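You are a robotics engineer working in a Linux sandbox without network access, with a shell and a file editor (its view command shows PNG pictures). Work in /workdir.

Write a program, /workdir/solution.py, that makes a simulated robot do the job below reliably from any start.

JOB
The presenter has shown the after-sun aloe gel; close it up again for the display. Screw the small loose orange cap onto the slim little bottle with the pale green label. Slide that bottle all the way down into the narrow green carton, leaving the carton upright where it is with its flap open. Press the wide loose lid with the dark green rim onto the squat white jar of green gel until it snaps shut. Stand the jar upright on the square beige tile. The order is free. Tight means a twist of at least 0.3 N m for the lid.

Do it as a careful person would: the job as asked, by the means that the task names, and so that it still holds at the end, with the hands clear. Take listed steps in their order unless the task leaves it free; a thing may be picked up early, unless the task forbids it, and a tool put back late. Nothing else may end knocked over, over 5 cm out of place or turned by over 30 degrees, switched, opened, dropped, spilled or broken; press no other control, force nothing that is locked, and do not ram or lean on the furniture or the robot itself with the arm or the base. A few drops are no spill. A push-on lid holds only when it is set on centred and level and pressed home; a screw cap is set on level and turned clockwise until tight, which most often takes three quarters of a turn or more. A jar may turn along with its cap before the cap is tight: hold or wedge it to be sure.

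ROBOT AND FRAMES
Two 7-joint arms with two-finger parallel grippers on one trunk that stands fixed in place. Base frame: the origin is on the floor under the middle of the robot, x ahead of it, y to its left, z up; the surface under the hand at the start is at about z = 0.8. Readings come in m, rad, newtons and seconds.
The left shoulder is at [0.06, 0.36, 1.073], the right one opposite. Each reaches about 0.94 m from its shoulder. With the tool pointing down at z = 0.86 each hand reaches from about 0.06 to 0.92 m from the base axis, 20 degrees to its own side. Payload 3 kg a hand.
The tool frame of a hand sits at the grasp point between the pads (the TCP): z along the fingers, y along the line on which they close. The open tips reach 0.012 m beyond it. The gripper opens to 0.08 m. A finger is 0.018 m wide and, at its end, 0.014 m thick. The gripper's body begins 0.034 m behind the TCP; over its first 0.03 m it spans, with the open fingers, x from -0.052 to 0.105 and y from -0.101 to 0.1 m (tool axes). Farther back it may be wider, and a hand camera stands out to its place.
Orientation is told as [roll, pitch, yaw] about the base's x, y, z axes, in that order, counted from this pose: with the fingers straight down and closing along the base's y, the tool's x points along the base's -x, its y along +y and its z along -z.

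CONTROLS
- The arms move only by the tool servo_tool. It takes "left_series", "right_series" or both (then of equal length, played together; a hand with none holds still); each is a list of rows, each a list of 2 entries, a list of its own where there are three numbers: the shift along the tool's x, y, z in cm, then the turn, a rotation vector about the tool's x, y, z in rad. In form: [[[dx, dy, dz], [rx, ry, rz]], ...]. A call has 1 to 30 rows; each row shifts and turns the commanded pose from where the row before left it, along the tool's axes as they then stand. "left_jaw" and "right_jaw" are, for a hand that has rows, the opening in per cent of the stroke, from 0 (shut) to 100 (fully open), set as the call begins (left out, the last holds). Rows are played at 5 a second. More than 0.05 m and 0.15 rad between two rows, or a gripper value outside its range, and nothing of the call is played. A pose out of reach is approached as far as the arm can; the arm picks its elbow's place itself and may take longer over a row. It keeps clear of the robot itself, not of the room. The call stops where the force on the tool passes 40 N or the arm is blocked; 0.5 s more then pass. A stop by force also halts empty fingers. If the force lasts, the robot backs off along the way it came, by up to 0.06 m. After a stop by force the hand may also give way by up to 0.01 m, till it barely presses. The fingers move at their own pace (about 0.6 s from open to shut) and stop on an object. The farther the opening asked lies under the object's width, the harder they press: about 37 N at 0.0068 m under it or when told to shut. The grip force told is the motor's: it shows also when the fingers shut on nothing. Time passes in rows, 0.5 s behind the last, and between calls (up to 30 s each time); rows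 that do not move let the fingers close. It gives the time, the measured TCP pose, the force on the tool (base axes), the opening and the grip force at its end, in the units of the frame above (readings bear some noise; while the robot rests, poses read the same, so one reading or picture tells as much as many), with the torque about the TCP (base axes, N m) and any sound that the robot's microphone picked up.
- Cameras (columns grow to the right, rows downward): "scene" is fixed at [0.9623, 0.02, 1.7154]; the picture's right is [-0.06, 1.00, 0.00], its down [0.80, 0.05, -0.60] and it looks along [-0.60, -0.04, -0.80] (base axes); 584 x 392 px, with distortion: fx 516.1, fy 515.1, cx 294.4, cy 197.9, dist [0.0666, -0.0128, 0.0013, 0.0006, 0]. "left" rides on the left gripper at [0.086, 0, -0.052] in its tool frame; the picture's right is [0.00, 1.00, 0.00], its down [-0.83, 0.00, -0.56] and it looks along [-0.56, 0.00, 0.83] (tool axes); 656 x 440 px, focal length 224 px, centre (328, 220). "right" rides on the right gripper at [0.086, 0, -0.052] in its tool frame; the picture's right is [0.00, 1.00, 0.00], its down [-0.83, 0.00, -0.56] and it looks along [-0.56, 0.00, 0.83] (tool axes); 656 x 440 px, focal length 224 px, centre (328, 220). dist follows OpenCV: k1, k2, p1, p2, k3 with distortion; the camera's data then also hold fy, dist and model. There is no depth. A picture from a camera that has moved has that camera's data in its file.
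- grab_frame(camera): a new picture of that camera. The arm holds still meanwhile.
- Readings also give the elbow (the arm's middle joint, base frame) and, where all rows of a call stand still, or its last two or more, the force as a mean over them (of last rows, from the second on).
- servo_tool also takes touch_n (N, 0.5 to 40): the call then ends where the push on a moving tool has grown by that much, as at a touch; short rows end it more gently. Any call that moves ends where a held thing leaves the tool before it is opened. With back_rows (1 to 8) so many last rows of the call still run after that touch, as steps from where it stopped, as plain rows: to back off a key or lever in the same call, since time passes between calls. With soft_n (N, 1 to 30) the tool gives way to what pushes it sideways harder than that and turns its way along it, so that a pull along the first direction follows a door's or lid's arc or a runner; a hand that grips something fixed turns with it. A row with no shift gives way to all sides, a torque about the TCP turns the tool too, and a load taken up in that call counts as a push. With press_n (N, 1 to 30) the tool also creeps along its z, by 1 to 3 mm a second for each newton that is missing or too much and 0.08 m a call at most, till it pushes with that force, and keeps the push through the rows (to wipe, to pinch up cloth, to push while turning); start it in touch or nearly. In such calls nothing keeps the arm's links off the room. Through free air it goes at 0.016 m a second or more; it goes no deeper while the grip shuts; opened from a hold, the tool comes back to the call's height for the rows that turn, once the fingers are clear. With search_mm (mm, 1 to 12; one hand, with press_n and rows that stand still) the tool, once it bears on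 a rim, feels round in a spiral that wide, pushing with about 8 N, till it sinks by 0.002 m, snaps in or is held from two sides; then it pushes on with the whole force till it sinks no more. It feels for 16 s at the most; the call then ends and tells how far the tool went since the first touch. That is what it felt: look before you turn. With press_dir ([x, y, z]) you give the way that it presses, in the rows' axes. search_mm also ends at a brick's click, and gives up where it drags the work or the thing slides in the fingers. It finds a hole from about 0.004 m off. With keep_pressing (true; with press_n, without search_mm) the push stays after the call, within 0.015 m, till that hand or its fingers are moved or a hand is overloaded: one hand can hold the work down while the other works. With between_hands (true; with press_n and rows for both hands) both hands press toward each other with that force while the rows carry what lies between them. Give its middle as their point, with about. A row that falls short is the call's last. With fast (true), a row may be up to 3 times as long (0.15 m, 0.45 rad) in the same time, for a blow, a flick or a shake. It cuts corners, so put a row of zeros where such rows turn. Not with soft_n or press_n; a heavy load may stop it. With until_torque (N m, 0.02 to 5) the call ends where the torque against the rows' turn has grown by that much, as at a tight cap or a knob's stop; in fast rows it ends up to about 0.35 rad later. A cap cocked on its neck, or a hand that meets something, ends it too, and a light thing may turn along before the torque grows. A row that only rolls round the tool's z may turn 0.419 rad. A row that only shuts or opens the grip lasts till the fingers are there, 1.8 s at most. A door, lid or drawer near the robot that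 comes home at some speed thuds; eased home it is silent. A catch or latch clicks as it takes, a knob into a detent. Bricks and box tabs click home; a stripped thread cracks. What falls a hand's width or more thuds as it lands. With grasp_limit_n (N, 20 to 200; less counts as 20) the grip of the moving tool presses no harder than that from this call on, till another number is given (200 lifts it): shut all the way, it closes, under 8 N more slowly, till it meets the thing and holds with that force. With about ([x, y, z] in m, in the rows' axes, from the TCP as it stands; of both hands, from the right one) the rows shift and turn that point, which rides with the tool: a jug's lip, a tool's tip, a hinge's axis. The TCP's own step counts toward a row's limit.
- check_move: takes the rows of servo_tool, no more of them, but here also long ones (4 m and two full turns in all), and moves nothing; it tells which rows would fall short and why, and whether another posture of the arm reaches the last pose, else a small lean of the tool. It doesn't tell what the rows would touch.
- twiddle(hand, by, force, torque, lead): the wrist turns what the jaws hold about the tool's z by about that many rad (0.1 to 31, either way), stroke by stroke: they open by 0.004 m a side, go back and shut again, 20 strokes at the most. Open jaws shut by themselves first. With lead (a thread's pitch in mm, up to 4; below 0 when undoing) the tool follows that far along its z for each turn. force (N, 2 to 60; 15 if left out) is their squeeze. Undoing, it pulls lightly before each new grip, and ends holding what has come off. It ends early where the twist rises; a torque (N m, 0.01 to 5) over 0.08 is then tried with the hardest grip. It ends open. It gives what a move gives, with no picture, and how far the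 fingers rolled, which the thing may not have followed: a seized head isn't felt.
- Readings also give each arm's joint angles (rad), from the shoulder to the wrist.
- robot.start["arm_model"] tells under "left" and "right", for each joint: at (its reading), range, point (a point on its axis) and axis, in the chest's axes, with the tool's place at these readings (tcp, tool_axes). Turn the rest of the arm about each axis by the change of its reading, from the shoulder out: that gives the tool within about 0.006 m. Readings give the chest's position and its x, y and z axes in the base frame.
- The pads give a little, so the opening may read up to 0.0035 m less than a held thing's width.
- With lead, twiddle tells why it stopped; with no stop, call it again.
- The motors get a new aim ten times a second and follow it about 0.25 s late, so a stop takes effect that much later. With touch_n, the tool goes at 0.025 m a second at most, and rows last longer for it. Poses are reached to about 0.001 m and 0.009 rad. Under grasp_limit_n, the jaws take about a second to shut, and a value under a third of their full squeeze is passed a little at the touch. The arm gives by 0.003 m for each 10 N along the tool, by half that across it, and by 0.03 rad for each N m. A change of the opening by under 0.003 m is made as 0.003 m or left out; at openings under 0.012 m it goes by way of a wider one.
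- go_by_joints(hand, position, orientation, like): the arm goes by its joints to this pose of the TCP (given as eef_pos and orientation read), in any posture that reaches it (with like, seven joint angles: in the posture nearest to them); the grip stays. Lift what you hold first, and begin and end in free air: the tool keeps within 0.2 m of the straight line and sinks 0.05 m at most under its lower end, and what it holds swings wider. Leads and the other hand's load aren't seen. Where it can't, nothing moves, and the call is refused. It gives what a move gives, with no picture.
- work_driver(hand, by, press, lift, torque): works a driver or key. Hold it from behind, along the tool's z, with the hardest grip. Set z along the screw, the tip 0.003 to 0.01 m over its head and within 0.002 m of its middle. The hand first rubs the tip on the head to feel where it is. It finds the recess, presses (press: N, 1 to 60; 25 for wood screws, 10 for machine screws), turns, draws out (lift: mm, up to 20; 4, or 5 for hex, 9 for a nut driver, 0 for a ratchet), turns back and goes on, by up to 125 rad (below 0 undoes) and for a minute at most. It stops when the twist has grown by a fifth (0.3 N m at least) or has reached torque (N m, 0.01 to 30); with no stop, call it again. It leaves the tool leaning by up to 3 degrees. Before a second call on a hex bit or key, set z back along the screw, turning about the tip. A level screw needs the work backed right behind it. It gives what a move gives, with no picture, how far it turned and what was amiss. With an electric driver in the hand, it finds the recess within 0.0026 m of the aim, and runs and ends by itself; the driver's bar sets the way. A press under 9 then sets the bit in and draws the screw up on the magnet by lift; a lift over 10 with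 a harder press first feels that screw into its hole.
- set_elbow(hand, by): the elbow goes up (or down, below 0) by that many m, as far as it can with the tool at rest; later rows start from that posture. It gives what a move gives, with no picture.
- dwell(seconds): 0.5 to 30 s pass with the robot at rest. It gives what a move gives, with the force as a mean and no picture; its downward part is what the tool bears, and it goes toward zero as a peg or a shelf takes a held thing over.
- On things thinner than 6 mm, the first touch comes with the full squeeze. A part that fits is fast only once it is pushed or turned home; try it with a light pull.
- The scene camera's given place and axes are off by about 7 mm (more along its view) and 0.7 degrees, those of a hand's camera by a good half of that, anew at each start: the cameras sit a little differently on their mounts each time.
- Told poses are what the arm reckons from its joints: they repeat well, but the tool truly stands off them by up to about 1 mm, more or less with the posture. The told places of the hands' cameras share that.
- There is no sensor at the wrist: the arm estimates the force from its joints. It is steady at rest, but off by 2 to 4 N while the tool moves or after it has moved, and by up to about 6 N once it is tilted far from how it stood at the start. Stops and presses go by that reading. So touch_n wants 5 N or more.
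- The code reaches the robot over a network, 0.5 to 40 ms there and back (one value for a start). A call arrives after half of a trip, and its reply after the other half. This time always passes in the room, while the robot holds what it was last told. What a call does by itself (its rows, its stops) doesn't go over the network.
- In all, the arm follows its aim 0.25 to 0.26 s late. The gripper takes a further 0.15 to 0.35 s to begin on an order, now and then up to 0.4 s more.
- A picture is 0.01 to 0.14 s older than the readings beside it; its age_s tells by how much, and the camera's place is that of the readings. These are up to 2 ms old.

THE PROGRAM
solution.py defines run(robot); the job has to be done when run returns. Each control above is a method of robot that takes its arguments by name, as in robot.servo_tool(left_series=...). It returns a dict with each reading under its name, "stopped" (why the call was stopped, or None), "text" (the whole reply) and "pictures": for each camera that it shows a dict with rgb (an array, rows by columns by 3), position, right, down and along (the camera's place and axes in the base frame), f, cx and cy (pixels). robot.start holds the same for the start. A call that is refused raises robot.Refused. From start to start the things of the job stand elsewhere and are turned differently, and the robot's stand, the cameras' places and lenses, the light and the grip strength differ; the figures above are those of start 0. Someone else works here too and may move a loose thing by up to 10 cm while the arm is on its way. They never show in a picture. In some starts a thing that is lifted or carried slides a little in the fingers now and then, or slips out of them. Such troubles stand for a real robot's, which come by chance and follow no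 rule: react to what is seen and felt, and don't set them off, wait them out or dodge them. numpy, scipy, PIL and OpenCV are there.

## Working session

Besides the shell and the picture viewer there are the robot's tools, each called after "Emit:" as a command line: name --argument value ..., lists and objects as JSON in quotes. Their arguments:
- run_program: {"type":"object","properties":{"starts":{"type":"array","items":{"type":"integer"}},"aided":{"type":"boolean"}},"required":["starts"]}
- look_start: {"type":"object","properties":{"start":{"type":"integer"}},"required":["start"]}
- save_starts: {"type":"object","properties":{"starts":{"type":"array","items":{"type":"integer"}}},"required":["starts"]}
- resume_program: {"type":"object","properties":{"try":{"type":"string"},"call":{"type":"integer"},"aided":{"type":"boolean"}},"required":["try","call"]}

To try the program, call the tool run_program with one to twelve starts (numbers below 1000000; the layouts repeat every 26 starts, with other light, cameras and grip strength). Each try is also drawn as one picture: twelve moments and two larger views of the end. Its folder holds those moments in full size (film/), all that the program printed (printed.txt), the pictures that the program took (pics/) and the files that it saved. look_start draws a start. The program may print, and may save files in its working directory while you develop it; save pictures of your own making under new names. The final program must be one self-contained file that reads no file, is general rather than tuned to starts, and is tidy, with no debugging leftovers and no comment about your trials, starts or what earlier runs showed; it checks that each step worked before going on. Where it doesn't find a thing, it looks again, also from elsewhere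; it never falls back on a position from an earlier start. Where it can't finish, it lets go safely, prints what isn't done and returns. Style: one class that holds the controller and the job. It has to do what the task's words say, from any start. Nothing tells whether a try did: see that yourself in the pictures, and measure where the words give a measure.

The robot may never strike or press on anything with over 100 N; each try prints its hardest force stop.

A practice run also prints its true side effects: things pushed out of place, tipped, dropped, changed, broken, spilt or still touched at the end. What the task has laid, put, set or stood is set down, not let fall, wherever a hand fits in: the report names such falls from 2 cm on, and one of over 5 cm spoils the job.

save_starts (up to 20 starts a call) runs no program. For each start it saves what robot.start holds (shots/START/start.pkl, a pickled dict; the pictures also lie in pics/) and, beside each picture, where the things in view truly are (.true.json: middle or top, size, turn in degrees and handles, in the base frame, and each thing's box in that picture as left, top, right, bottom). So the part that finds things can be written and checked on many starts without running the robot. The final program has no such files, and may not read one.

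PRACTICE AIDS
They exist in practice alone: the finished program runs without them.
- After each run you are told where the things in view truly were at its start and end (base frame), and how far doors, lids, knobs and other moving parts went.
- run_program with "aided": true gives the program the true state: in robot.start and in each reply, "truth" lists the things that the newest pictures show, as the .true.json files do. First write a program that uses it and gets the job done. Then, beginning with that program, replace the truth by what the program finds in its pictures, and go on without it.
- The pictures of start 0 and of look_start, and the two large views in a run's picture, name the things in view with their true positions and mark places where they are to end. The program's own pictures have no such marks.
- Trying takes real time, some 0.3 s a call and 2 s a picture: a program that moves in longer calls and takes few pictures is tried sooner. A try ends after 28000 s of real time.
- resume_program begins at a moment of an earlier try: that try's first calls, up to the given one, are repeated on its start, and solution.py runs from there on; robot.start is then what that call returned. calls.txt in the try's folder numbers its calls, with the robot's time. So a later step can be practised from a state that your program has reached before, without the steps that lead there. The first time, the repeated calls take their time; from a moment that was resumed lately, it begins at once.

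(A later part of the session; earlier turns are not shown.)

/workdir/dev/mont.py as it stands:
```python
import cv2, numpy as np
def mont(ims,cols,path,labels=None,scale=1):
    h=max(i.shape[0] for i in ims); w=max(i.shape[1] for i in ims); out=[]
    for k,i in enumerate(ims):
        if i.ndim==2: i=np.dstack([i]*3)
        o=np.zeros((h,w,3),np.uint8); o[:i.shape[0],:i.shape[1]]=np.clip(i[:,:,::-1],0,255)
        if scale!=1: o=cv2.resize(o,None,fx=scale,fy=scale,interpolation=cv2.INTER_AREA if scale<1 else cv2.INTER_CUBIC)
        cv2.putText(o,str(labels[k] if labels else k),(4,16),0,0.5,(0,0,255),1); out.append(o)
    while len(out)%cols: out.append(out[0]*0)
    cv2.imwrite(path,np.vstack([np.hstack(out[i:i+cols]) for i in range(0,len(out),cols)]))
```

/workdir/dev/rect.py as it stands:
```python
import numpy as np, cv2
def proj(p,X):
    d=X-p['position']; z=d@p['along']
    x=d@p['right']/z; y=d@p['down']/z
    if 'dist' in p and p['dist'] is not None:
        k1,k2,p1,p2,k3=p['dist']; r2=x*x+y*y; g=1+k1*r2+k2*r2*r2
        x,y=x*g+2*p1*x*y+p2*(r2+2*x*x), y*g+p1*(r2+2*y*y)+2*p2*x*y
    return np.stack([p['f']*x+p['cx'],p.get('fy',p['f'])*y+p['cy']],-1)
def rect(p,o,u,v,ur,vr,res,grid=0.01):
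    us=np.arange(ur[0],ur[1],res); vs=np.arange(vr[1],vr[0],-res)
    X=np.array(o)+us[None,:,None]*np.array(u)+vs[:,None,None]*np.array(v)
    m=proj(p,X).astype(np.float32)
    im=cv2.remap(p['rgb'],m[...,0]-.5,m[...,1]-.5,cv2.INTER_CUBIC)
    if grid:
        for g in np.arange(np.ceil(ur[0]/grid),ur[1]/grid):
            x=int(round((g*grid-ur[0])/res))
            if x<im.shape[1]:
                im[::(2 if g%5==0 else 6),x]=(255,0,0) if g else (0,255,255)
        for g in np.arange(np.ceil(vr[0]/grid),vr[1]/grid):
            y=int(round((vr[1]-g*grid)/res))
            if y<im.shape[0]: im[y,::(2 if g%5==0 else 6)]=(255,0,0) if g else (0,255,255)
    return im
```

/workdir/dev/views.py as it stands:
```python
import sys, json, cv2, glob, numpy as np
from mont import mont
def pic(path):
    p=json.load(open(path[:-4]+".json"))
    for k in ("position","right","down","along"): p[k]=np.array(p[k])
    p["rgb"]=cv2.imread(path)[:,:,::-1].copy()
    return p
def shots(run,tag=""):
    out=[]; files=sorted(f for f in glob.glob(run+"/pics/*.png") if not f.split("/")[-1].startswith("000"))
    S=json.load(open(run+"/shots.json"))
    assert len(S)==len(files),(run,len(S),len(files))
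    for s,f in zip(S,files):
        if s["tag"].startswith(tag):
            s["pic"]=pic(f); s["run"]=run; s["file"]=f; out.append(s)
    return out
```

Emit:
run_program --starts '[1052,1053,1054,1055,1056,1057,1058,1059,1060,1061]' --aided true

```text
start 1052: the program ran to its end; ended at 135 s after 94 calls; force stops 0; side effects: none; picture: runs/010_start1052/film.png
truly, at the start (base frame, m): aloe gel bottle middle [0.384, 0.022, 0.861], turned 108.0 degrees; gel carton top [0.454, -0.28, 0.802], turned 162.0 degrees; aloe gel jar middle [0.491, 0.257, 0.825], turned -87.0 degrees; swatch tile middle [0.314, -0.265, 0.806], turned 139.0 degrees; gel carton lid middle [0.441, -0.318, 0.94], turned to 170.0 degrees (shut 0.0, open 170.0); gel carton tuck flap middle [0.436, -0.335, 0.95], turned to 19.5 degrees (shut 0.0, open 80.0); lid middle [0.38, 0.23, 0.808], turned -90.0 degrees; gel carton middle [0.454, -0.28, 0.868], turned 162.0 degrees; blue shuttlecock middle [0.655, -0.268, 0.821], turned 25.0 degrees; pink shuttlecock middle [0.668, -0.166, 0.821], turned -41.0 degrees; lid middle [0.55, -0.09, 0.805], turned -90.0 degrees; diving mask middle [0.716, -0.436, 0.85], turned -90.0 degrees; face mask sachet middle [0.72, 0.152, 0.802]; blue badminton racket middle [0.761, 0.284, 0.814], turned 110.0 degrees; face mask box lid middle [0.904, -0.105, 1.005], turned to -0.0 degrees (shut 0.0, open 170.0); snorkel middle [0.736, -0.446, 0.824], turned -90.0 degrees
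truly, at the end (base frame, m): gel carton top [0.454, -0.28, 0.802], turned 162.0 degrees; aloe gel jar middle [0.315, -0.265, 0.837], turned -121.0 degrees; swatch tile middle [0.314, -0.265, 0.806], turned 139.0 degrees; water mist bottle trigger middle [0.48, -0.669, 0.98], turned to -0.0 degrees (shut 0.0, open 20.0); gel carton tuck flap middle [0.436, -0.335, 0.95], turned to 19.5 degrees (shut 0.0, open 80.0); gel carton lid middle [0.441, -0.318, 0.94], turned to 170.0 degrees (shut 0.0, open 170.0); water mist bottle middle [0.48, -0.7, 0.912], turned -90.0 degrees; makeup brush middle [0.32, -0.63, 0.816], turned -70.0 degrees; lid middle [0.455, -0.28, 0.919], turned -156.0 degrees; lid middle [0.315, -0.265, 0.86], turned -95.0 degrees
truly, parts that move: gel carton lid turns from 0 (shut) to 170 (open) degrees: 170 at the start, 170 to 170 on the way, 170 at the end; gel carton tuck flap turns from 0 (shut) to 80 (open) degrees: 19.5 at the start, 19.5 to 19.5 on the way, 19.5 at the end; face mask box lid turns from 0 (shut) to 170 (open) degrees: -0 at the start, -0 to -0 on the way, -0 at the end; body mask box lid turns from 0 (shut) to 170 (open) degrees: -0 at the start, -0 to -0 on the way, -0 at the end; water mist bottle trigger turns from 0 (shut) to 20 (open) degrees: -0 at the start, -0 to -0 on the way, -0 at the end

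start 1053: the program ran to its end; ended at 187 s after 125 calls; force stops 0; side effects: none; picture: runs/010_start1053/film.png
truly, at the start (base frame, m): aloe gel bottle middle [0.47, 0.097, 0.861], turned -54.0 degrees; gel carton top [0.538, -0.196, 0.802], turned 169.0 degrees; aloe gel jar middle [0.503, 0.308, 0.825], turned -173.0 degrees; swatch tile middle [0.451, -0.355, 0.806], turned -60.0 degrees; gel carton lid middle [0.531, -0.236, 0.94], turned to 170.0 degrees (shut 0.0, open 170.0); gel carton tuck flap middle [0.527, -0.253, 0.95], turned to 19.5 degrees (shut 0.0, open 80.0); gel carton middle [0.538, -0.196, 0.868], turned 169.0 degrees; lid middle [0.38, 0.28, 0.808], turned -90.0 degrees; pink shuttlecock middle [0.668, -0.116, 0.821], turned -41.0 degrees; blue shuttlecock middle [0.655, -0.218, 0.821], turned 25.0 degrees; lid middle [0.55, -0.04, 0.805], turned -90.0 degrees; face mask box lid middle [0.904, -0.055, 1.005], turned to -0.0 degrees (shut 0.0, open 170.0); blue badminton racket middle [0.761, 0.334, 0.814], turned 110.0 degrees; face mask sachet middle [0.72, 0.202, 0.802]; face mask sachet middle [0.748, 0.01, 0.807]; face mask sachet middle [0.75, 0.01, 0.802]
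truly, at the end (base frame, m): aloe gel bottle middle [0.537, -0.195, 0.863], turned 110.0 degrees; gel carton top [0.538, -0.196, 0.802], turned 169.0 degrees; aloe gel jar middle [0.451, -0.355, 0.837], turned 141.0 degrees; swatch tile middle [0.451, -0.355, 0.806], turned -60.0 degrees; water mist bottle trigger middle [0.48, -0.619, 0.98], turned to -0.0 degrees (shut 0.0, open 20.0); water mist bottle middle [0.48, -0.65, 0.912], turned -90.0 degrees; makeup brush middle [0.32, -0.58, 0.816], turned -70.0 degrees; lid middle [0.451, -0.355, 0.86], turned -112.0 degrees; gel carton tuck flap middle [0.527, -0.253, 0.95], turned to 19.6 degrees (shut 0.0, open 80.0)
truly, parts that move: gel carton lid turns from 0 (shut) to 170 (open) degrees: 170 at the start, 170 to 170 on the way, 170 at the end; gel carton tuck flap turns from 0 (shut) to 80 (open) degrees: 19.5 at the start, 19.5 to 19.6 on the way, 19.6 at the end; face mask box lid turns from 0 (shut) to 170 (open) degrees: -0 at the start, -0 to -0 on the way, -0 at the end; water mist bottle trigger turns from 0 (shut) to 20 (open) degrees: -0 at the start, -0 to -0 on the way, -0 at the end; body mask box lid turns from 0 (shut) to 170 (open) degrees: -0 at the start, -0 to -0 on the way, -0 at the end

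start 1054: the program ran to its end; ended at 147 s after 100 calls; force stops 0; side effects: none; picture: runs/010_start1054/film.png
truly, at the start (base frame, m): aloe gel bottle middle [0.51, 0.238, 0.861], turned -79.0 degrees; gel carton top [0.409, 0.08, 0.802], turned 76.0 degrees; aloe gel jar middle [0.504, 0.033, 0.825], turned 104.0 degrees; swatch tile middle [0.33, -0.19, 0.806], turned 57.0 degrees; gel carton tuck flap middle [0.353, 0.094, 0.95], turned to 19.5 degrees (shut 0.0, open 80.0); gel carton lid middle [0.37, 0.09, 0.94], turned to 170.0 degrees (shut 0.0, open 170.0); gel carton middle [0.409, 0.08, 0.868], turned 76.0 degrees; lid middle [0.38, 0.23, 0.808], turned -90.0 degrees; pink shuttlecock middle [0.668, -0.166, 0.821], turned -41.0 degrees; face mask box lid middle [0.904, -0.105, 1.005], turned to -0.0 degrees (shut 0.0, open 170.0); lid middle [0.55, -0.09, 0.805], turned -90.0 degrees; blue shuttlecock middle [0.655, -0.268, 0.821], turned 25.0 degrees; face mask sachet middle [0.748, -0.04, 0.807]; face mask sachet middle [0.72, 0.152, 0.802]; face mask sachet middle [0.75, -0.04, 0.802]; body mask box lid middle [0.904, 0.074, 1.005], turned to -0.0 degrees (shut 0.0, open 170.0)
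truly, at the end (base frame, m): gel carton top [0.41, 0.08, 0.802], turned 75.0 degrees; aloe gel jar middle [0.33, -0.192, 0.837], turned -134.0 degrees; swatch tile middle [0.33, -0.19, 0.806], turned 57.0 degrees; water mist bottle trigger middle [0.48, -0.669, 0.98], turned to -0.0 degrees (shut 0.0, open 20.0); water mist bottle middle [0.48, -0.7, 0.912], turned -90.0 degrees; makeup brush middle [0.32, -0.63, 0.816], turned -70.0 degrees
truly, parts that move: gel carton tuck flap turns from 0 (shut) to 80 (open) degrees: 19.5 at the start, 19.5 to 19.8 on the way, 19.8 at the end; gel carton lid turns from 0 (shut) to 170 (open) degrees: 170 at the start, 170 to 170 on the way, 170 at the end; face mask box lid turns from 0 (shut) to 170 (open) degrees: -0 at the start, -0 to -0 on the way, -0 at the end; body mask box lid turns from 0 (shut) to 170 (open) degrees: -0 at the start, -0 to -0 on the way, -0 at the end; water mist bottle trigger turns from 0 (shut) to 20 (open) degrees: -0 at the start, -0 to -0 on the way, -0 at the end

start 1055: the program ran to its end; ended at 139 s after 98 calls; force stops 0; side effects: none; picture: runs/010_start1055/film.png
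truly, at the start (base frame, m): aloe gel bottle middle [0.557, 0.206, 0.861], turned -82.0 degrees; gel carton top [0.407, -0.034, 0.802], turned 65.0 degrees; aloe gel jar middle [0.532, 0.073, 0.825], turned 27.0 degrees; swatch tile middle [0.395, -0.38, 0.806], turned 39.0 degrees; gel carton lid middle [0.371, -0.017, 0.94], turned to 170.0 degrees (shut 0.0, open 170.0); gel carton tuck flap middle [0.355, -0.01, 0.95], turned to 19.5 degrees (shut 0.0, open 80.0); lid middle [0.6, -0.09, 0.805], turned -90.0 degrees; gel carton middle [0.407, -0.034, 0.868], turned 65.0 degrees; pink shuttlecock middle [0.718, -0.166, 0.821], turned -41.0 degrees; blue shuttlecock middle [0.705, -0.268, 0.821], turned 25.0 degrees; lid middle [0.43, 0.23, 0.808], turned -90.0 degrees; face mask sachet middle [0.798, -0.04, 0.807]; face mask sachet middle [0.8, -0.04, 0.802]; face mask sachet middle [0.762, 0.035, 0.804]; blue badminton racket middle [0.811, 0.284, 0.814], turned 110.0 degrees; face mask box lid middle [0.954, -0.105, 1.005], turned to -0.0 degrees (shut 0.0, open 170.0)
truly, at the end (base frame, m): aloe gel bottle middle [0.409, -0.033, 0.863], turned 68.0 degrees; gel carton top [0.407, -0.034, 0.802], turned 65.0 degrees; aloe gel jar middle [0.395, -0.38, 0.837], turned 1.0 degrees; swatch tile middle [0.395, -0.38, 0.806], turned 39.0 degrees; water mist bottle trigger middle [0.53, -0.669, 0.98], turned to -0.0 degrees (shut 0.0, open 20.0); lid middle [0.395, -0.38, 0.86], turned -120.0 degrees; water mist bottle middle [0.53, -0.7, 0.912], turned -90.0 degrees; makeup brush middle [0.37, -0.63, 0.816], turned -70.0 degrees
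truly, parts that move: gel carton lid turns from 0 (shut) to 170 (open) degrees: 170 at the start, 170 to 170 on the way, 170 at the end; gel carton tuck flap turns from 0 (shut) to 80 (open) degrees: 19.5 at the start, 19.5 to 19.5 on the way, 19.5 at the end; face mask box lid turns from 0 (shut) to 170 (open) degrees: -0 at the start, -0 to -0 on the way, -0 at the end; water mist bottle trigger turns from 0 (shut) to 20 (open) degrees: -0 at the start, -0 to -0 on the way, -0 at the end; body mask box lid turns from 0 (shut) to 170 (open) degrees: -0 at the start, -0 to -0 on the way, -0 at the end

start 1056: the program ran to its end; ended at 142 s after 98 calls; force stops 0; side effects: none; picture: runs/010_start1056/film.png
truly, at the start (base frame, m): aloe gel bottle middle [0.57, 0.237, 0.861], turned -164.0 degrees; gel carton top [0.396, 0.043, 0.802], turned 97.0 degrees; aloe gel jar middle [0.405, 0.241, 0.825], turned -55.0 degrees; swatch tile middle [0.435, -0.113, 0.806], turned -140.0 degrees; pink shuttlecock middle [0.718, -0.066, 0.821], turned -41.0 degrees; blue shuttlecock middle [0.705, -0.168, 0.821], turned 25.0 degrees; face mask box lid middle [0.954, -0.005, 1.005], turned to -0.0 degrees (shut 0.0, open 170.0); lid middle [0.43, 0.33, 0.808], turned -90.0 degrees; lid middle [0.6, 0.01, 0.805], turned -90.0 degrees; diving mask middle [0.767, -0.335, 0.85], turned -90.0 degrees; face mask box middle [0.954, -0.005, 0.902], turned -89.0 degrees; face mask sachet middle [0.798, 0.06, 0.807]; face mask sachet middle [0.8, 0.06, 0.802]; snorkel middle [0.786, -0.346, 0.824], turned -90.0 degrees; gel carton lid middle [0.356, 0.038, 0.94], turned to 170.0 degrees (shut 0.0, open 170.0); face mask sachet middle [0.762, 0.135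, 0.804]
truly, at the end (base frame, m): aloe gel bottle middle [0.396, 0.042, 0.863], turned 29.0 degrees; gel carton top [0.396, 0.043, 0.802], turned 96.0 degrees; aloe gel jar middle [0.436, -0.113, 0.837], turned -71.0 degrees; swatch tile middle [0.435, -0.113, 0.806], turned -140.0 degrees; water mist bottle trigger middle [0.53, -0.569, 0.98], turned to -0.0 degrees (shut 0.0, open 20.0); water mist bottle middle [0.53, -0.6, 0.912], turned -90.0 degrees; makeup brush middle [0.37, -0.53, 0.816], turned -70.0 degrees
truly, parts that move: face mask box lid turns from 0 (shut) to 170 (open) degrees: -0 at the start, -0 to -0 on the way, -0 at the end; gel carton lid turns from 0 (shut) to 170 (open) degrees: 170 at the start, 170 to 170 on the way, 170 at the end; gel carton tuck flap turns from 0 (shut) to 80 (open) degrees: 19.5 at the start, 19.5 to 19.6 on the way, 19.6 at the end; body mask box lid turns from 0 (shut) to 170 (open) degrees: -0 at the start, -0 to -0 on the way, -0 at the end; water mist bottle trigger turns from 0 (shut) to 20 (open) degrees: -0 at the start, -0 to -0 on the way, -0 at the end

start 1057: the program ran to its end; ended at 94 s after 61 calls; force stops 0; side effects: none; picture: runs/010_start1057/film.png
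truly, at the start (base frame, m): aloe gel bottle middle [0.571, 0.298, 0.861], turned 33.0 degrees; gel carton top [0.41, 0.174, 0.802], turned 147.0 degrees; aloe gel jar middle [0.468, 0.026, 0.825], turned -135.0 degrees; swatch tile middle [0.468, -0.302, 0.806], turned 174.0 degrees; gel carton lid middle [0.388, 0.14, 0.94], turned to 170.0 degrees (shut 0.0, open 170.0); gel carton tuck flap middle [0.378, 0.126, 0.95], turned to 19.5 degrees (shut 0.0, open 80.0); gel carton middle [0.41, 0.174, 0.868], turned 147.0 degrees; lid middle [0.48, 0.28, 0.808], turned -90.0 degrees; lid middle [0.65, -0.04, 0.805], turned -90.0 degrees; pink shuttlecock middle [0.768, -0.116, 0.821], turned -41.0 degrees; blue shuttlecock middle [0.755, -0.218, 0.821], turned 25.0 degrees; face mask box lid middle [1.004, -0.055, 1.005], turned to -0.0 degrees (shut 0.0, open 170.0); face mask sachet middle [0.82, 0.202, 0.802]; diving mask middle [0.817, -0.386, 0.85], turned -90.0 degrees; face mask sachet middle [0.848, 0.01, 0.807]; face mask sachet middle [0.85, 0.01, 0.802]
truly, at the end (base frame, m): aloe gel bottle middle [0.524, 0.138, 0.815], turned 158.0 degrees; gel carton top [0.41, 0.174, 0.802], turned 147.0 degrees; aloe gel jar middle [0.468, 0.026, 0.825], turned -135.0 degrees; swatch tile middle [0.468, -0.302, 0.806], turned 174.0 degrees; gel carton lid middle [0.388, 0.14, 0.94], turned to 170.0 degrees (shut 0.0, open 170.0); gel carton middle [0.41, 0.174, 0.868], turned 147.0 degrees; lid middle [0.502, 0.086, 0.815], turned -22.0 degrees; water mist bottle trigger middle [0.58, -0.619, 0.98], turned to -0.0 degrees (shut 0.0, open 20.0); lid middle [0.65, -0.04, 0.805], turned -90.0 degrees; makeup brush middle [0.42, -0.58, 0.816], turned -70.0 degrees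; water mist bottle middle [0.58, -0.65, 0.912], turned -90.0 degrees; face mask sachet middle [0.82, 0.202, 0.802]; face mask sachet middle [0.812, 0.085, 0.804]
truly, parts that move: gel carton lid turns from 0 (shut) to 170 (open) degrees: 170 at the start, 170 to 170 on the way, 170 at the end; gel carton tuck flap turns from 0 (shut) to 80 (open) degrees: 19.5 at the start, 19.5 to 19.5 on the way, 19.5 at the end; face mask box lid turns from 0 (shut) to 170 (open) degrees: -0 at the start, -0 to -0 on the way, -0 at the end; water mist bottle trigger turns from 0 (shut) to 20 (open) degrees: -0 at the start, -0 to -0 on the way, -0 at the end; body mask box lid turns from 0 (shut) to 170 (open) degrees: -0 at the start, -0 to -0 on the way, -0 at the end
FAILED the capped bottle slipped out of the left hand

start 1058: the program ran to its end; ended at 23 s after 15 calls; force stops 0; side effects: none; picture: runs/010_start1058/film.png
truly, at the start (base frame, m): aloe gel bottle middle [0.406, 0.239, 0.861], turned -47.0 degrees; gel carton top [0.471, -0.08, 0.802], turned 40.0 degrees; aloe gel jar middle [0.504, 0.169, 0.825], turned -172.0 degrees; swatch tile middle [0.539, -0.232, 0.806], turned 170.0 degrees; gel carton lid middle [0.445, -0.049, 0.94], turned to 170.0 degrees (shut 0.0, open 170.0); gel carton tuck flap middle [0.434, -0.036, 0.95], turned to 19.5 degrees (shut 0.0, open 80.0); gel carton middle [0.471, -0.08, 0.868], turned 40.0 degrees; lid middle [0.65, -0.09, 0.805], turned -90.0 degrees; lid middle [0.48, 0.23, 0.808], turned -90.0 degrees; pink shuttlecock middle [0.768, -0.166, 0.821], turned -41.0 degrees; blue shuttlecock middle [0.755, -0.268, 0.821], turned 25.0 degrees; face mask box lid middle [1.004, -0.105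, 1.005], turned to -0.0 degrees (shut 0.0, open 170.0); face mask sachet middle [0.848, -0.04, 0.807]; face mask sachet middle [0.85, -0.04, 0.802]; face mask sachet middle [0.812, 0.035, 0.804]; diving mask middle [0.817, -0.435, 0.85], turned -90.0 degrees
truly, at the end (base frame, m): aloe gel bottle middle [0.406, 0.239, 0.861], turned -47.0 degrees; gel carton top [0.471, -0.08, 0.802], turned 40.0 degrees; aloe gel jar middle [0.504, 0.169, 0.825], turned -172.0 degrees; swatch tile middle [0.539, -0.232, 0.806], turned 170.0 degrees; water mist bottle trigger middle [0.58, -0.669, 0.98], turned to -0.0 degrees (shut 0.0, open 20.0); makeup brush middle [0.42, -0.63, 0.816], turned -70.0 degrees; water mist bottle middle [0.58, -0.7, 0.912], turned -90.0 degrees; kitchen scale tare button middle [0.379, 0.765, 0.819], slid to -0.0 (shut 0.0, open 0.002)
truly, parts that move: gel carton lid turns from 0 (shut) to 170 (open) degrees: 170 at the start, 170 to 170 on the way, 170 at the end; gel carton tuck flap turns from 0 (shut) to 80 (open) degrees: 19.5 at the start, 19.5 to 19.5 on the way, 19.5 at the end; face mask box lid turns from 0 (shut) to 170 (open) degrees: -0 at the start, -0 to -0 on the way, -0 at the end; water mist bottle trigger turns from 0 (shut) to 20 (open) degrees: -0 at the start, -0 to -0 on the way, -0 at the end; kitchen scale tare button slides from 0 (shut) to 2 (open) mm: -0 at the start, -0 to -0 on the way, -0 at the end
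FAILED no hand can get at the cap

start 1059: the program ran to its end; ended at 156 s after 107 calls; force stops 0; side effects: none; picture: runs/010_start1059/film.png
truly, at the start (base frame, m): aloe gel bottle middle [0.38, 0.249, 0.861], turned -119.0 degrees; gel carton top [0.367, -0.052, 0.802], turned -24.0 degrees; aloe gel jar middle [0.483, -0.034, 0.825], turned -152.0 degrees; swatch tile middle [0.493, -0.269, 0.806], turned 52.0 degrees; lid middle [0.43, 0.23, 0.808], turned -90.0 degrees; blue shuttlecock middle [0.705, -0.268, 0.821], turned 25.0 degrees; pink shuttlecock middle [0.718, -0.166, 0.821], turned -41.0 degrees; diving mask middle [0.766, -0.436, 0.85], turned -90.0 degrees; gel carton tuck flap middle [0.391, 0.0, 0.95], turned to 19.5 degrees (shut 0.0, open 80.0); lid middle [0.6, -0.09, 0.805], turned -90.0 degrees; gel carton lid middle [0.384, -0.015, 0.94], turned to 170.0 degrees (shut 0.0, open 170.0); snorkel middle [0.786, -0.446, 0.824], turned -90.0 degrees; face mask box lid middle [0.954, -0.105, 1.005], turned to -0.0 degrees (shut 0.0, open 170.0); blue badminton racket middle [0.811, 0.284, 0.814], turned 110.0 degrees; face mask sachet middle [0.77, 0.152, 0.802]; gel carton middle [0.367, -0.052, 0.868], turned -24.0 degrees
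truly, at the end (base frame, m): aloe gel bottle middle [0.362, -0.052, 0.863], turned 7.0 degrees; gel carton top [0.367, -0.052, 0.802], turned -23.0 degrees; aloe gel jar middle [0.493, -0.269, 0.837], turned 52.0 degrees; swatch tile middle [0.493, -0.269, 0.806], turned 52.0 degrees; water mist bottle trigger middle [0.53, -0.669, 0.98], turned to -0.0 degrees (shut 0.0, open 20.0); water mist bottle middle [0.53, -0.7, 0.912], turned -90.0 degrees; makeup brush middle [0.37, -0.63, 0.816], turned -70.0 degrees
truly, parts that move: gel carton tuck flap turns from 0 (shut) to 80 (open) degrees: 19.5 at the start, 19.5 to 19.6 on the way, 19.6 at the end; gel carton lid turns from 0 (shut) to 170 (open) degrees: 170 at the start, 170 to 170 on the way, 170 at the end; face mask box lid turns from 0 (shut) to 170 (open) degrees: -0 at the start, -0 to -0 on the way, -0 at the end; body mask box lid turns from 0 (shut) to 170 (open) degrees: -0 at the start, -0 to -0 on the way, -0 at the end; water mist bottle trigger turns from 0 (shut) to 20 (open) degrees: -0 at the start, -0 to -0 on the way, -0 at the end

start 1060: the program ran to its end; ended at 155 s after 105 calls; force stops 0; side effects: none; picture: runs/010_start1060/film.png
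truly, at the start (base frame, m): aloe gel bottle middle [0.342, 0.391, 0.861], turned -175.0 degrees; gel carton top [0.526, 0.121, 0.802], turned -148.0 degrees; aloe gel jar middle [0.403, 0.224, 0.825], turned -100.0 degrees; swatch tile middle [0.528, -0.107, 0.806], turned -85.0 degrees; gel carton tuck flap middle [0.556, 0.072, 0.95], turned to 19.5 degrees (shut 0.0, open 80.0); gel carton lid middle [0.547, 0.087, 0.94], turned to 170.0 degrees (shut 0.0, open 170.0); gel carton middle [0.526, 0.121, 0.868], turned -148.0 degrees; pink shuttlecock middle [0.718, -0.066, 0.821], turned -41.0 degrees; lid middle [0.6, 0.01, 0.805], turned -90.0 degrees; lid middle [0.43, 0.33, 0.808], turned -90.0 degrees; blue shuttlecock middle [0.705, -0.168, 0.821], turned 25.0 degrees; face mask box lid middle [0.954, -0.005, 1.005], turned to -0.0 degrees (shut 0.0, open 170.0); face mask sachet middle [0.798, 0.06, 0.807]; face mask sachet middle [0.8, 0.06, 0.802]; face mask sachet middle [0.762, 0.135, 0.804]; body mask box lid middle [0.954, 0.174, 1.005], turned to -0.0 degrees (shut 0.0, open 170.0)
truly, at the end (base frame, m): aloe gel bottle middle [0.52, 0.11, 0.863], turned -8.0 degrees; gel carton top [0.524, 0.117, 0.802], turned -146.0 degrees; aloe gel jar middle [0.528, -0.107, 0.837], turned -151.0 degrees; swatch tile middle [0.528, -0.107, 0.806], turned -85.0 degrees; water mist bottle trigger middle [0.53, -0.569, 0.98], turned to -0.0 degrees (shut 0.0, open 20.0); water mist bottle middle [0.53, -0.6, 0.912], turned -90.0 degrees; makeup brush middle [0.37, -0.53, 0.816], turned -70.0 degrees
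truly, parts that move: gel carton tuck flap turns from 0 (shut) to 80 (open) degrees: 19.5 at the start, 19.5 to 19.6 on the way, 19.6 at the end; gel carton lid turns from 0 (shut) to 170 (open) degrees: 170 at the start, 170 to 170 on the way, 170 at the end; face mask box lid turns from 0 (shut) to 170 (open) degrees: -0 at the start, -0 to -0 on the way, -0 at the end; body mask box lid turns from 0 (shut) to 170 (open) degrees: -0 at the start, -0 to -0 on the way, -0 at the end; water mist bottle trigger turns from 0 (shut) to 20 (open) degrees: -0 at the start, -0 to -0 on the way, -0 at the end

start 1061: the program ran to its end; ended at 136 s after 94 calls; force stops 0; side effects: none; picture: runs/010_start1061/film.png
truly, at the start (base frame, m): aloe gel bottle middle [0.475, 0.329, 0.861], turned -43.0 degrees; gel carton top [0.36, -0.119, 0.802], turned 56.0 degrees; aloe gel jar middle [0.393, 0.058, 0.825], turned 143.0 degrees; swatch tile middle [0.394, -0.346, 0.806], turned 138.0 degrees; gel carton lid middle [0.326, -0.097, 0.94], turned to 170.0 degrees (shut 0.0, open 170.0); gel carton tuck flap middle [0.312, -0.087, 0.95], turned to 19.5 degrees (shut 0.0, open 80.0); lid middle [0.43, 0.23, 0.808], turned -90.0 degrees; gel carton middle [0.36, -0.119, 0.868], turned 56.0 degrees; lid middle [0.6, -0.09, 0.805], turned -90.0 degrees; pink shuttlecock middle [0.718, -0.166, 0.821], turned -41.0 degrees; blue badminton racket middle [0.811, 0.284, 0.814], turned 110.0 degrees; face mask sachet middle [0.77, 0.152, 0.802]; blue shuttlecock middle [0.705, -0.268, 0.821], turned 25.0 degrees
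truly, at the end (base frame, m): aloe gel bottle middle [0.361, -0.12, 0.863], turned 81.0 degrees; gel carton top [0.36, -0.119, 0.802], turned 56.0 degrees; aloe gel jar middle [0.394, -0.345, 0.837], turned 94.0 degrees; swatch tile middle [0.394, -0.346, 0.806], turned 138.0 degrees; water mist bottle trigger middle [0.53, -0.669, 0.98], turned to -0.0 degrees (shut 0.0, open 20.0); water mist bottle middle [0.53, -0.7, 0.912], turned -90.0 degrees; makeup brush middle [0.37, -0.63, 0.816], turned -70.0 degrees; lid middle [0.394, -0.345, 0.86], turned -115.0 degrees
truly, parts that move: gel carton lid turns from 0 (shut) to 170 (open) degrees: 170 at the start, 170 to 170 on the way, 170 at the end; gel carton tuck flap turns from 0 (shut) to 80 (open) degrees: 19.5 at the start, 19.5 to 19.5 on the way, 19.5 at the end; water mist bottle trigger turns from 0 (shut) to 20 (open) degrees: -0 at the start, -0 to -0 on the way, -0 at the end; kitchen scale tare button slides from 0 (shut) to 2 (open) mm: -0 at the start, -0 to -0 on the way, -0 at the end
```

```bash
cd /workdir; for d in runs/010*; do echo -n "${d#runs/010_} "; grep -E "# (peck|MOVED)" $d/out.txt | tr -s ' ' | tr '\n' ';' | cut -c1-330; echo; done; tail -n 12 runs/010_start1057/out.txt | cut -c1-300; grep -v servo_tool runs/010_start1057/calls.txt | grep -v grab_frame | head; grep -E "# held" runs/010*/out.txt | grep -v "0\.000[0-9] .*0\.000[0-9] " | cut -c10- | head -40
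```

```text
start1052  # peck 0 [-0.0001 -0.0001 0.0004]; # peck 0 [ 0.0004 0.0005 -0.0005];

start1053  # peck 0 [ 0.0004 -0.0005 0.0001]; # peck 0 [0. 0. 0.0002];

start1054  # peck 0 [ 0.0003 -0.0003 0.0003]; # peck 0 [0.0006 0.0005 0.0033]; # peck 1 [-0.0012 0.0004 0.0036]; # peck 2 [-0.0001 -0.0007 0.0045]; # peck 3 [ 0.001 0.0002 -0.0002];

start1055  # peck 0 [0.0004 0.0001 0. ]; # peck 0 [ 0.0002 0.0003 -0.0006];

start1056  # peck 0 [ 0.0006 -0.0006 0.0002]; # peck 0 [ 0.0001 0.0005 -0.0005];

start1057  # peck 0 [-0.0001 0. 0.0001];

start1058 
start1059  # peck 0 [ 0.0003 -0.0004 0.0005]; # peck 0 [0.0001 0.0007 0.0037]; # peck 1 [-0.0004 -0.0004 -0.0004];

start1060  # peck 0 [0.0003 0.0001 0.0002]; # peck 0 [-0.0003 0.0009 -0.0003];

start1061  # peck 0 [ 0.0003 -0.0001 0.0002]; # peck 0 [ 0.0004 -0.0002 -0.0004];

48 t77 tighten_cap/twist l [0.5996,0.1996,1.0373][0.0,-0.002,-0.066] F[1.8,0.5,-1.4] Tz0.32 o0.023 g33.3   bottle[0.6,0.199,0.975]y-136t1 cap[0.6,0.2,1.031]y-98t1
49 t78 tighten_cap/twist l [0.5999,0.2002,1.0375][-0.003,0.002,-0.045] F[0.2,1.7,-1.5] Tz0.04 o0.023 g33.3   cap[0.6,0.2,1.031]y-97t1
50 t79 tighten_cap/jaws l [0.5999,0.1995,1.0375][-0.003,0.002,-0.037] F[0.3,-0.3,-1.1] Tz-0.2 o0.0438 g0.0   bottle[0.599,0.2,0.975]y-135t2 cap[0.599,0.201,1.031]y-97t2
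51 t80 tighten_cap/move l [0.5998,0.1996,1.0429][-0.003,0.002,-0.037] F[0.6,-0.3,-1.2] Tz-0.11 o0.0438 g0.1   bottle[0.6,0.2,0.975]y-135t2 cap[0.6,0.201,1.031]y-97t2
52 t81 tighten_cap/jaws l [0.5999,0.1997,1.043][-0.001,0.002,-0.037] F[1.5,1.8,-0.7] Tz-0.08 o0.0227 g32.9   bottle[0.6,0.199,0.975]y-135t1 cap[0.6,0.2,1.031]y-97t1
53 t82 tighten_cap/jaws r [0.5996,0.2005,0.9658][0.007,-1.448,1.555] F[0.8,0.3,1.7] Tz0.15 o0.0797 g0.1   bottle[0.6,0.199,0.974]y-135t1
54 t84 tighten_cap/move r [0.5992,0.0502,1.1607][0.019,-1.445,1.543] F[1.2,-0.9,0.4] Tz0.17 o0.0797 g0.1   bottle[0.6,0.198,0.974]y-135t1 cap[0.6,0.199,1.03]y-97t1
55 t89 park/move r [0.3271,-0.5596,1.1983][0.002,0.003,-0.007] F[-0.4,-0.9,-0.6] Tz-0.07 o0.0797 g0.0   
56 t90 park/move r [0.3294,-0.5596,1.1992][0.002,0.005,0.002] F[-0.1,0.9,0.1] Tz-0.05 o0.0797 g0.1   bottle[0.599,0.198,0.974]y-135t1 cap[0.599,0.199,1.03]y-97t1
57 t92 travel/move l [0.5163,0.1874,1.0853][-0.003,-0.004,0.199] F[0.1,-1.1,-0.6] Tz-0.04 o0.0 g25.6 stopped in row 6 (left hand): the held thing left the tool; the commanded pose is now the measured one thud,thud bottle[0.524,0.138,0.815]y158t90 cap[0.502,0.086,0.815]y-22t90
  # FAILED the capped bottle slipped out of the left hand
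60 t94  l [0.5163,0.1874,1.0854][-0.003,-0.002,0.197] F[0.6,-1.3,-0.6] Tz-0.07 o0.0 g25.1   
start1052/out.txt:  # held cap [ 0.      0.0003 -0.0057] 0
start1052/out.txt:  # held capped bottle [ 0.0004  0.     -0.0057] 0
start1052/out.txt:  # held capped bottle [ 0.0004 -0.0011 -0.011 ] 0
start1053/out.txt:  # held cap [-0.0007 -0.0012 -0.0063] 1
start1053/out.txt:  # held capped bottle [ 0.0013 -0.0005 -0.0059] 1
start1053/out.txt:  # held shut jar [-0.0006  0.     -0.0095] 0
start1054/out.txt:  # held cap [ 0.     -0.0008 -0.0053] 0
start1054/out.txt:  # held capped bottle [ 0.0002 -0.0012 -0.0063] 0
start1054/out.txt:  # held capped bottle [ 0.0001 -0.0013 -0.0062] 0
start1054/out.txt:  # held capped bottle [-0.001  -0.0001 -0.0119] 3
start1054/out.txt:  # held lid [-0.0014 -0.0007 -0.0089] 0
start1054/out.txt:  # held shut jar [-0.0007 -0.0011 -0.0083] 0
start1055/out.txt:  # held cap [ 0.      0.0002 -0.0059] 0
start1055/out.txt:  # held lid [-0.0006  0.     -0.0081] 0
start1056/out.txt:  # held capped bottle [-0.0006  0.     -0.0053] 0
start1056/out.txt:  # held shut jar [-0.0002  0.     -0.009 ] 0
start1059/out.txt:  # held bottle [ 0.      0.0005 -0.06  ] 0
start1059/out.txt:  # held capped bottle [ 0.001   0.0003 -0.0068] 0
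start1059/out.txt:  # held capped bottle [ 0.0003  0.0012 -0.0124] 1
start1059/out.txt:  # held lid [ 0.0004 -0.0011 -0.0085] 0
start1060/out.txt:  # held bottle [ 0.0002 -0.001  -0.063 ] 0
start1060/out.txt:  # held capped bottle [ 0.001   0.0002 -0.0051] 1
```

```bash
cd /workdir/dev; python3 - <<'E'
from views import *
import glob
from scipy.spatial.transform import Rotation as R
sh=[]
for r in sorted(glob.glob("/workdir/runs/010*")):
    S=shots(r)
    for cam in ("left","right"):
        s=[s for s in S if s["cam"]==cam and s["tag"]=="survey"][0]
        g=cv2.cvtColor(s["pic"]["rgb"],cv2.COLOR_RGB2GRAY).astype(np.float32)
        print(r[-4:],cam,"sharp %.0f"%np.percentile(np.abs(cv2.Sobel(g,-1,1,0)),99.5),end=" | ")
        rel=[]
        for s in S:
            if s["cam"]!=cam: continue
            P=np.array(s["pose"]);A=R.from_euler("xyz",P[3:]).as_matrix()@np.diag([-1,1,-1.]);p=s["pic"]
            rel.append(np.r_[A.T@(p["position"]-P[:3])*1000,A.T@p["along"]*1000,A.T@p["right"]*1000])
        rel=np.array(rel); print(rel.mean(0).round(1)[[0,1,2,3,4,6,8]],rel.std(0).round(2)[[0,1,2,3,4,6,8]],p["f"])
E
```

```text
1052 left sharp 294 | [ 8.630e+01  5.000e-01 -5.260e+01 -5.623e+02  8.000e-01  2.000e-01
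 -9.000e-01] [0.45 0.37 0.17 0.77 0.97 0.63 1.15] 224.5
1052 right sharp 371 | [  85.9   -0.9  -52.3 -563.8    1.2    0.7   -1. ] [0.81 0.3  0.41 0.42 0.83 0.25 1.16] 224.5
1053 left sharp 307 | [ 8.640e+01 -3.000e-01 -5.230e+01 -5.623e+02 -3.000e-01  0.000e+00
  5.000e-01] [0.59 0.39 0.11 0.58 0.68 0.85 0.5 ] 224.5
1053 right sharp 229 | [ 8.730e+01  5.000e-01 -5.170e+01 -5.619e+02 -1.000e-01 -1.000e-01
  1.000e-01] [0.3  0.56 0.22 0.52 0.47 0.59 0.4 ] 224.5
1054 left sharp 335 | [ 8.620e+01  1.000e-01 -5.250e+01 -5.628e+02  3.000e-01  7.000e-01
  1.000e-01] [0.43 0.43 0.18 0.91 1.03 0.56 1.22] 224.5
1054 right sharp 292 | [ 8.800e+01 -7.000e-01 -5.150e+01 -5.631e+02  1.000e+00  1.400e+00
 -2.000e-01] [0.29 0.63 0.71 1.16 1.07 0.42 1.03] 224.5
1055 left sharp 386 | [ 8.670e+01  1.000e-01 -5.240e+01 -5.621e+02  2.000e-01 -7.000e-01
 -7.000e-01] [0.33 0.33 0.22 0.89 0.77 0.66 0.75] 224.5
1055 right sharp 342 | [ 8.610e+01  5.000e-01 -5.170e+01 -5.628e+02  7.000e-01  2.000e-01
 -7.000e-01] [0.3  0.46 0.37 0.6  1.01 0.47 1.15] 224.5
1056 left sharp 308 | [ 8.660e+01  2.000e-01 -5.230e+01 -5.619e+02  1.000e+00 -4.000e-01
 -1.500e+00] [0.44 0.36 0.18 1.28 1.2  0.82 1.2 ] 224.5
1056 right sharp 309 | [ 8.590e+01  4.000e-01 -5.170e+01 -5.631e+02  1.600e+00  3.000e-01
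 -1.700e+00] [0.43 0.42 0.37 0.87 1.17 0.7  1.  ] 224.5
1057 left sharp 314 | [ 8.620e+01 -1.000e-01 -5.240e+01 -5.621e+02 -6.000e-01 -5.000e-01
  4.000e-01] [0.3  0.24 0.14 0.7  0.53 0.39 0.64] 224.5
1057 right sharp 360 | [  86.3   -0.7  -52.3 -562.2   -1.1   -0.6    0.8] [0.3  0.57 0.53 0.72 0.61 0.66 0.36] 224.5
1058 left sharp 416 | [  86.6   -0.6  -52.4 -562.1    0.8    2.5    0.7] [0.12 0.14 0.14 0.28 0.31 0.59 0.16] 224.5
1058 right sharp 266 | [ 8.760e+01  4.000e-01 -5.140e+01 -5.633e+02  6.000e-01  1.400e+00
  1.000e-01] [0.11 0.11 0.21 0.76 0.86 0.37 0.79] 224.5
1059 left sharp 341 | [ 8.660e+01 -2.000e-01 -5.250e+01 -5.624e+02  1.000e-01  1.000e-01
 -1.000e-01] [0.45 0.52 0.22 0.75 0.95 0.71 0.81] 224.5
1059 right sharp 280 | [ 8.640e+01  6.000e-01 -5.150e+01 -5.625e+02  3.000e-01  1.000e-01
 -3.000e-01] [0.83 0.77 0.43 0.89 0.87 0.67 0.92] 224.5
1060 left sharp 305 | [ 8.660e+01 -3.000e-01 -5.250e+01 -5.624e+02  5.000e-01  7.000e-01
 -1.000e-01] [0.41 0.62 0.13 0.58 1.09 0.72 1.02] 224.5
1060 right sharp 323 | [ 8.670e+01  1.100e+00 -5.150e+01 -5.625e+02  3.000e-01  4.000e-01
 -1.000e-01] [0.83 0.45 0.27 0.7  0.71 0.57 0.61] 224.5
1061 left sharp 385 | [ 8.620e+01 -3.000e-01 -5.240e+01 -5.623e+02  4.000e-01  8.000e-01
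  0.000e+00] [0.4  0.35 0.19 0.67 0.78 0.63 0.77] 224.5
1061 right sharp 254 | [ 8.720e+01 -1.000e-01 -5.190e+01 -5.624e+02  8.000e-01  4.000e-01
 -7.000e-01] [0.35 0.54 0.28 0.53 0.77 0.43 0.95] 224.5
```

```bash
cd /workdir/dev; python3 - <<'E'
from views import *
from rect import proj
S=shots("/workdir/runs/010_start1055")+shots("/workdir/runs/010_start1052")
print([(i,s["tag"],s["cam"][0]) for i,s in enumerate(S)])
def crop(s,c,w,h,z):
    p=s["pic"]; u=proj(p,np.array(c)).astype(int)
    im=cv2.getRectSubPix(p["rgb"],(w,h),(float(u[0]),float(u[1])))
    return cv2.resize(im,None,fx=z,fy=z,interpolation=cv2.INTER_CUBIC)
def f(tag,run,k=0): return [s for s in S if s["tag"]==tag and s["run"].endswith(run)][k]
ims=[]
s=f("pin cap","1055"); ims.append(crop(s,s["truth"]["cap"]["centre"],100,100,6))
s=f("held cap","1055"); ims.append(crop(s,np.array(s["truth"]["bottle"]["centre"])+[0,0,.04],120,120,5))
s=f("held cap","1055"); ims.append(crop(s,s["truth"]["cap"]["centre"],150,150,4))
s=f("pin lid","1052"); ims.append(crop(s,s["truth"]["lid"]["centre"],150,150,4))
s=f("pin jar","1052"); ims.append(crop(s,s["truth"]["jar"]["centre"],120,120,5))
s=f("held lid","1052"); ims.append(crop(s,np.array(s["truth"]["lid"]["centre"])-[0,0,.015],300,300,2))
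s=f("pin carton","1055"); ims.append(crop(s,np.array(s["truth"]["carton"]["centre"])+[0,0,.08],200,200,3))
s=f("pin lid","1052"); ims.append(cv2.resize(s["pic"]["rgb"][265:385,170:290],None,fx=5,fy=5,interpolation=cv2.INTER_CUBIC))
s=f("pin cap","1055"); ims.append(cv2.resize(s["pic"]["rgb"][250:400,230:430],None,fx=3,fy=3,interpolation=cv2.INTER_CUBIC))
mont(ims,3,"v/a.png")
E
```

```text
[(0, 'survey', 'l'), (1, 'survey', 'l'), (2, 'survey', 'r'), (3, 'survey', 'r'), (4, 'pin cap', 'l'), (5, 'pin bottle', 'l'), (6, 'pin bottle', 'l'), (7, 'pin bottle', 'l'), (8, 'held cap', 'l'), (9, 'held capped bottle', 'l'), (10, 'look', 'r'), (11, 'held capped bottle', 'l'), (12, 'look', 'r'), (13, 'held capped bottle', 'l'), (14, 'pin carton', 'l'), (15, 'held capped bottle', 'l'), (16, 'look', 'l'), (17, 'look', 'l'), (18, 'pin lid', 'r'), (19, 'pin jar', 'r'), (20, 'pin jar', 'r'), (21, 'held lid', 'r'), (22, 'pin tile', 'r'), (23, 'held shut jar', 'r'), (24, 'look', 'r'), (25, 'survey', 'l'), (26, 'survey', 'l'), (27, 'survey', 'r'), (28, 'survey', 'r'), (29, 'pin cap', 'l'), (30, 'pin bottle', 'l'), (31, 'pin bottle', 'l'), (32, 'pin bottle', 'l'), (33, 'held cap', 'l'), (34, 'held capped bottle', 'l'), (35, 'look', 'r'), (36, 'held capped bottle', 'l'), (37, 'look', 'r'), (38, 'held capped bottle', 'l'), (39, 'pin carton', 'l'), (40, 'held capped bottle', 'l'), (41, 'look', 'l'), (42, 'look', 'l'), (43, 'pin lid', 'l'), (44, 'pin jar', 'l'), (45, 'pin jar', 'l'), (46, 'held lid', 'l'), (47, 'pin tile', 'l'), (48, 'held shut jar', 'l'), (49, 'look', 'l')]
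```

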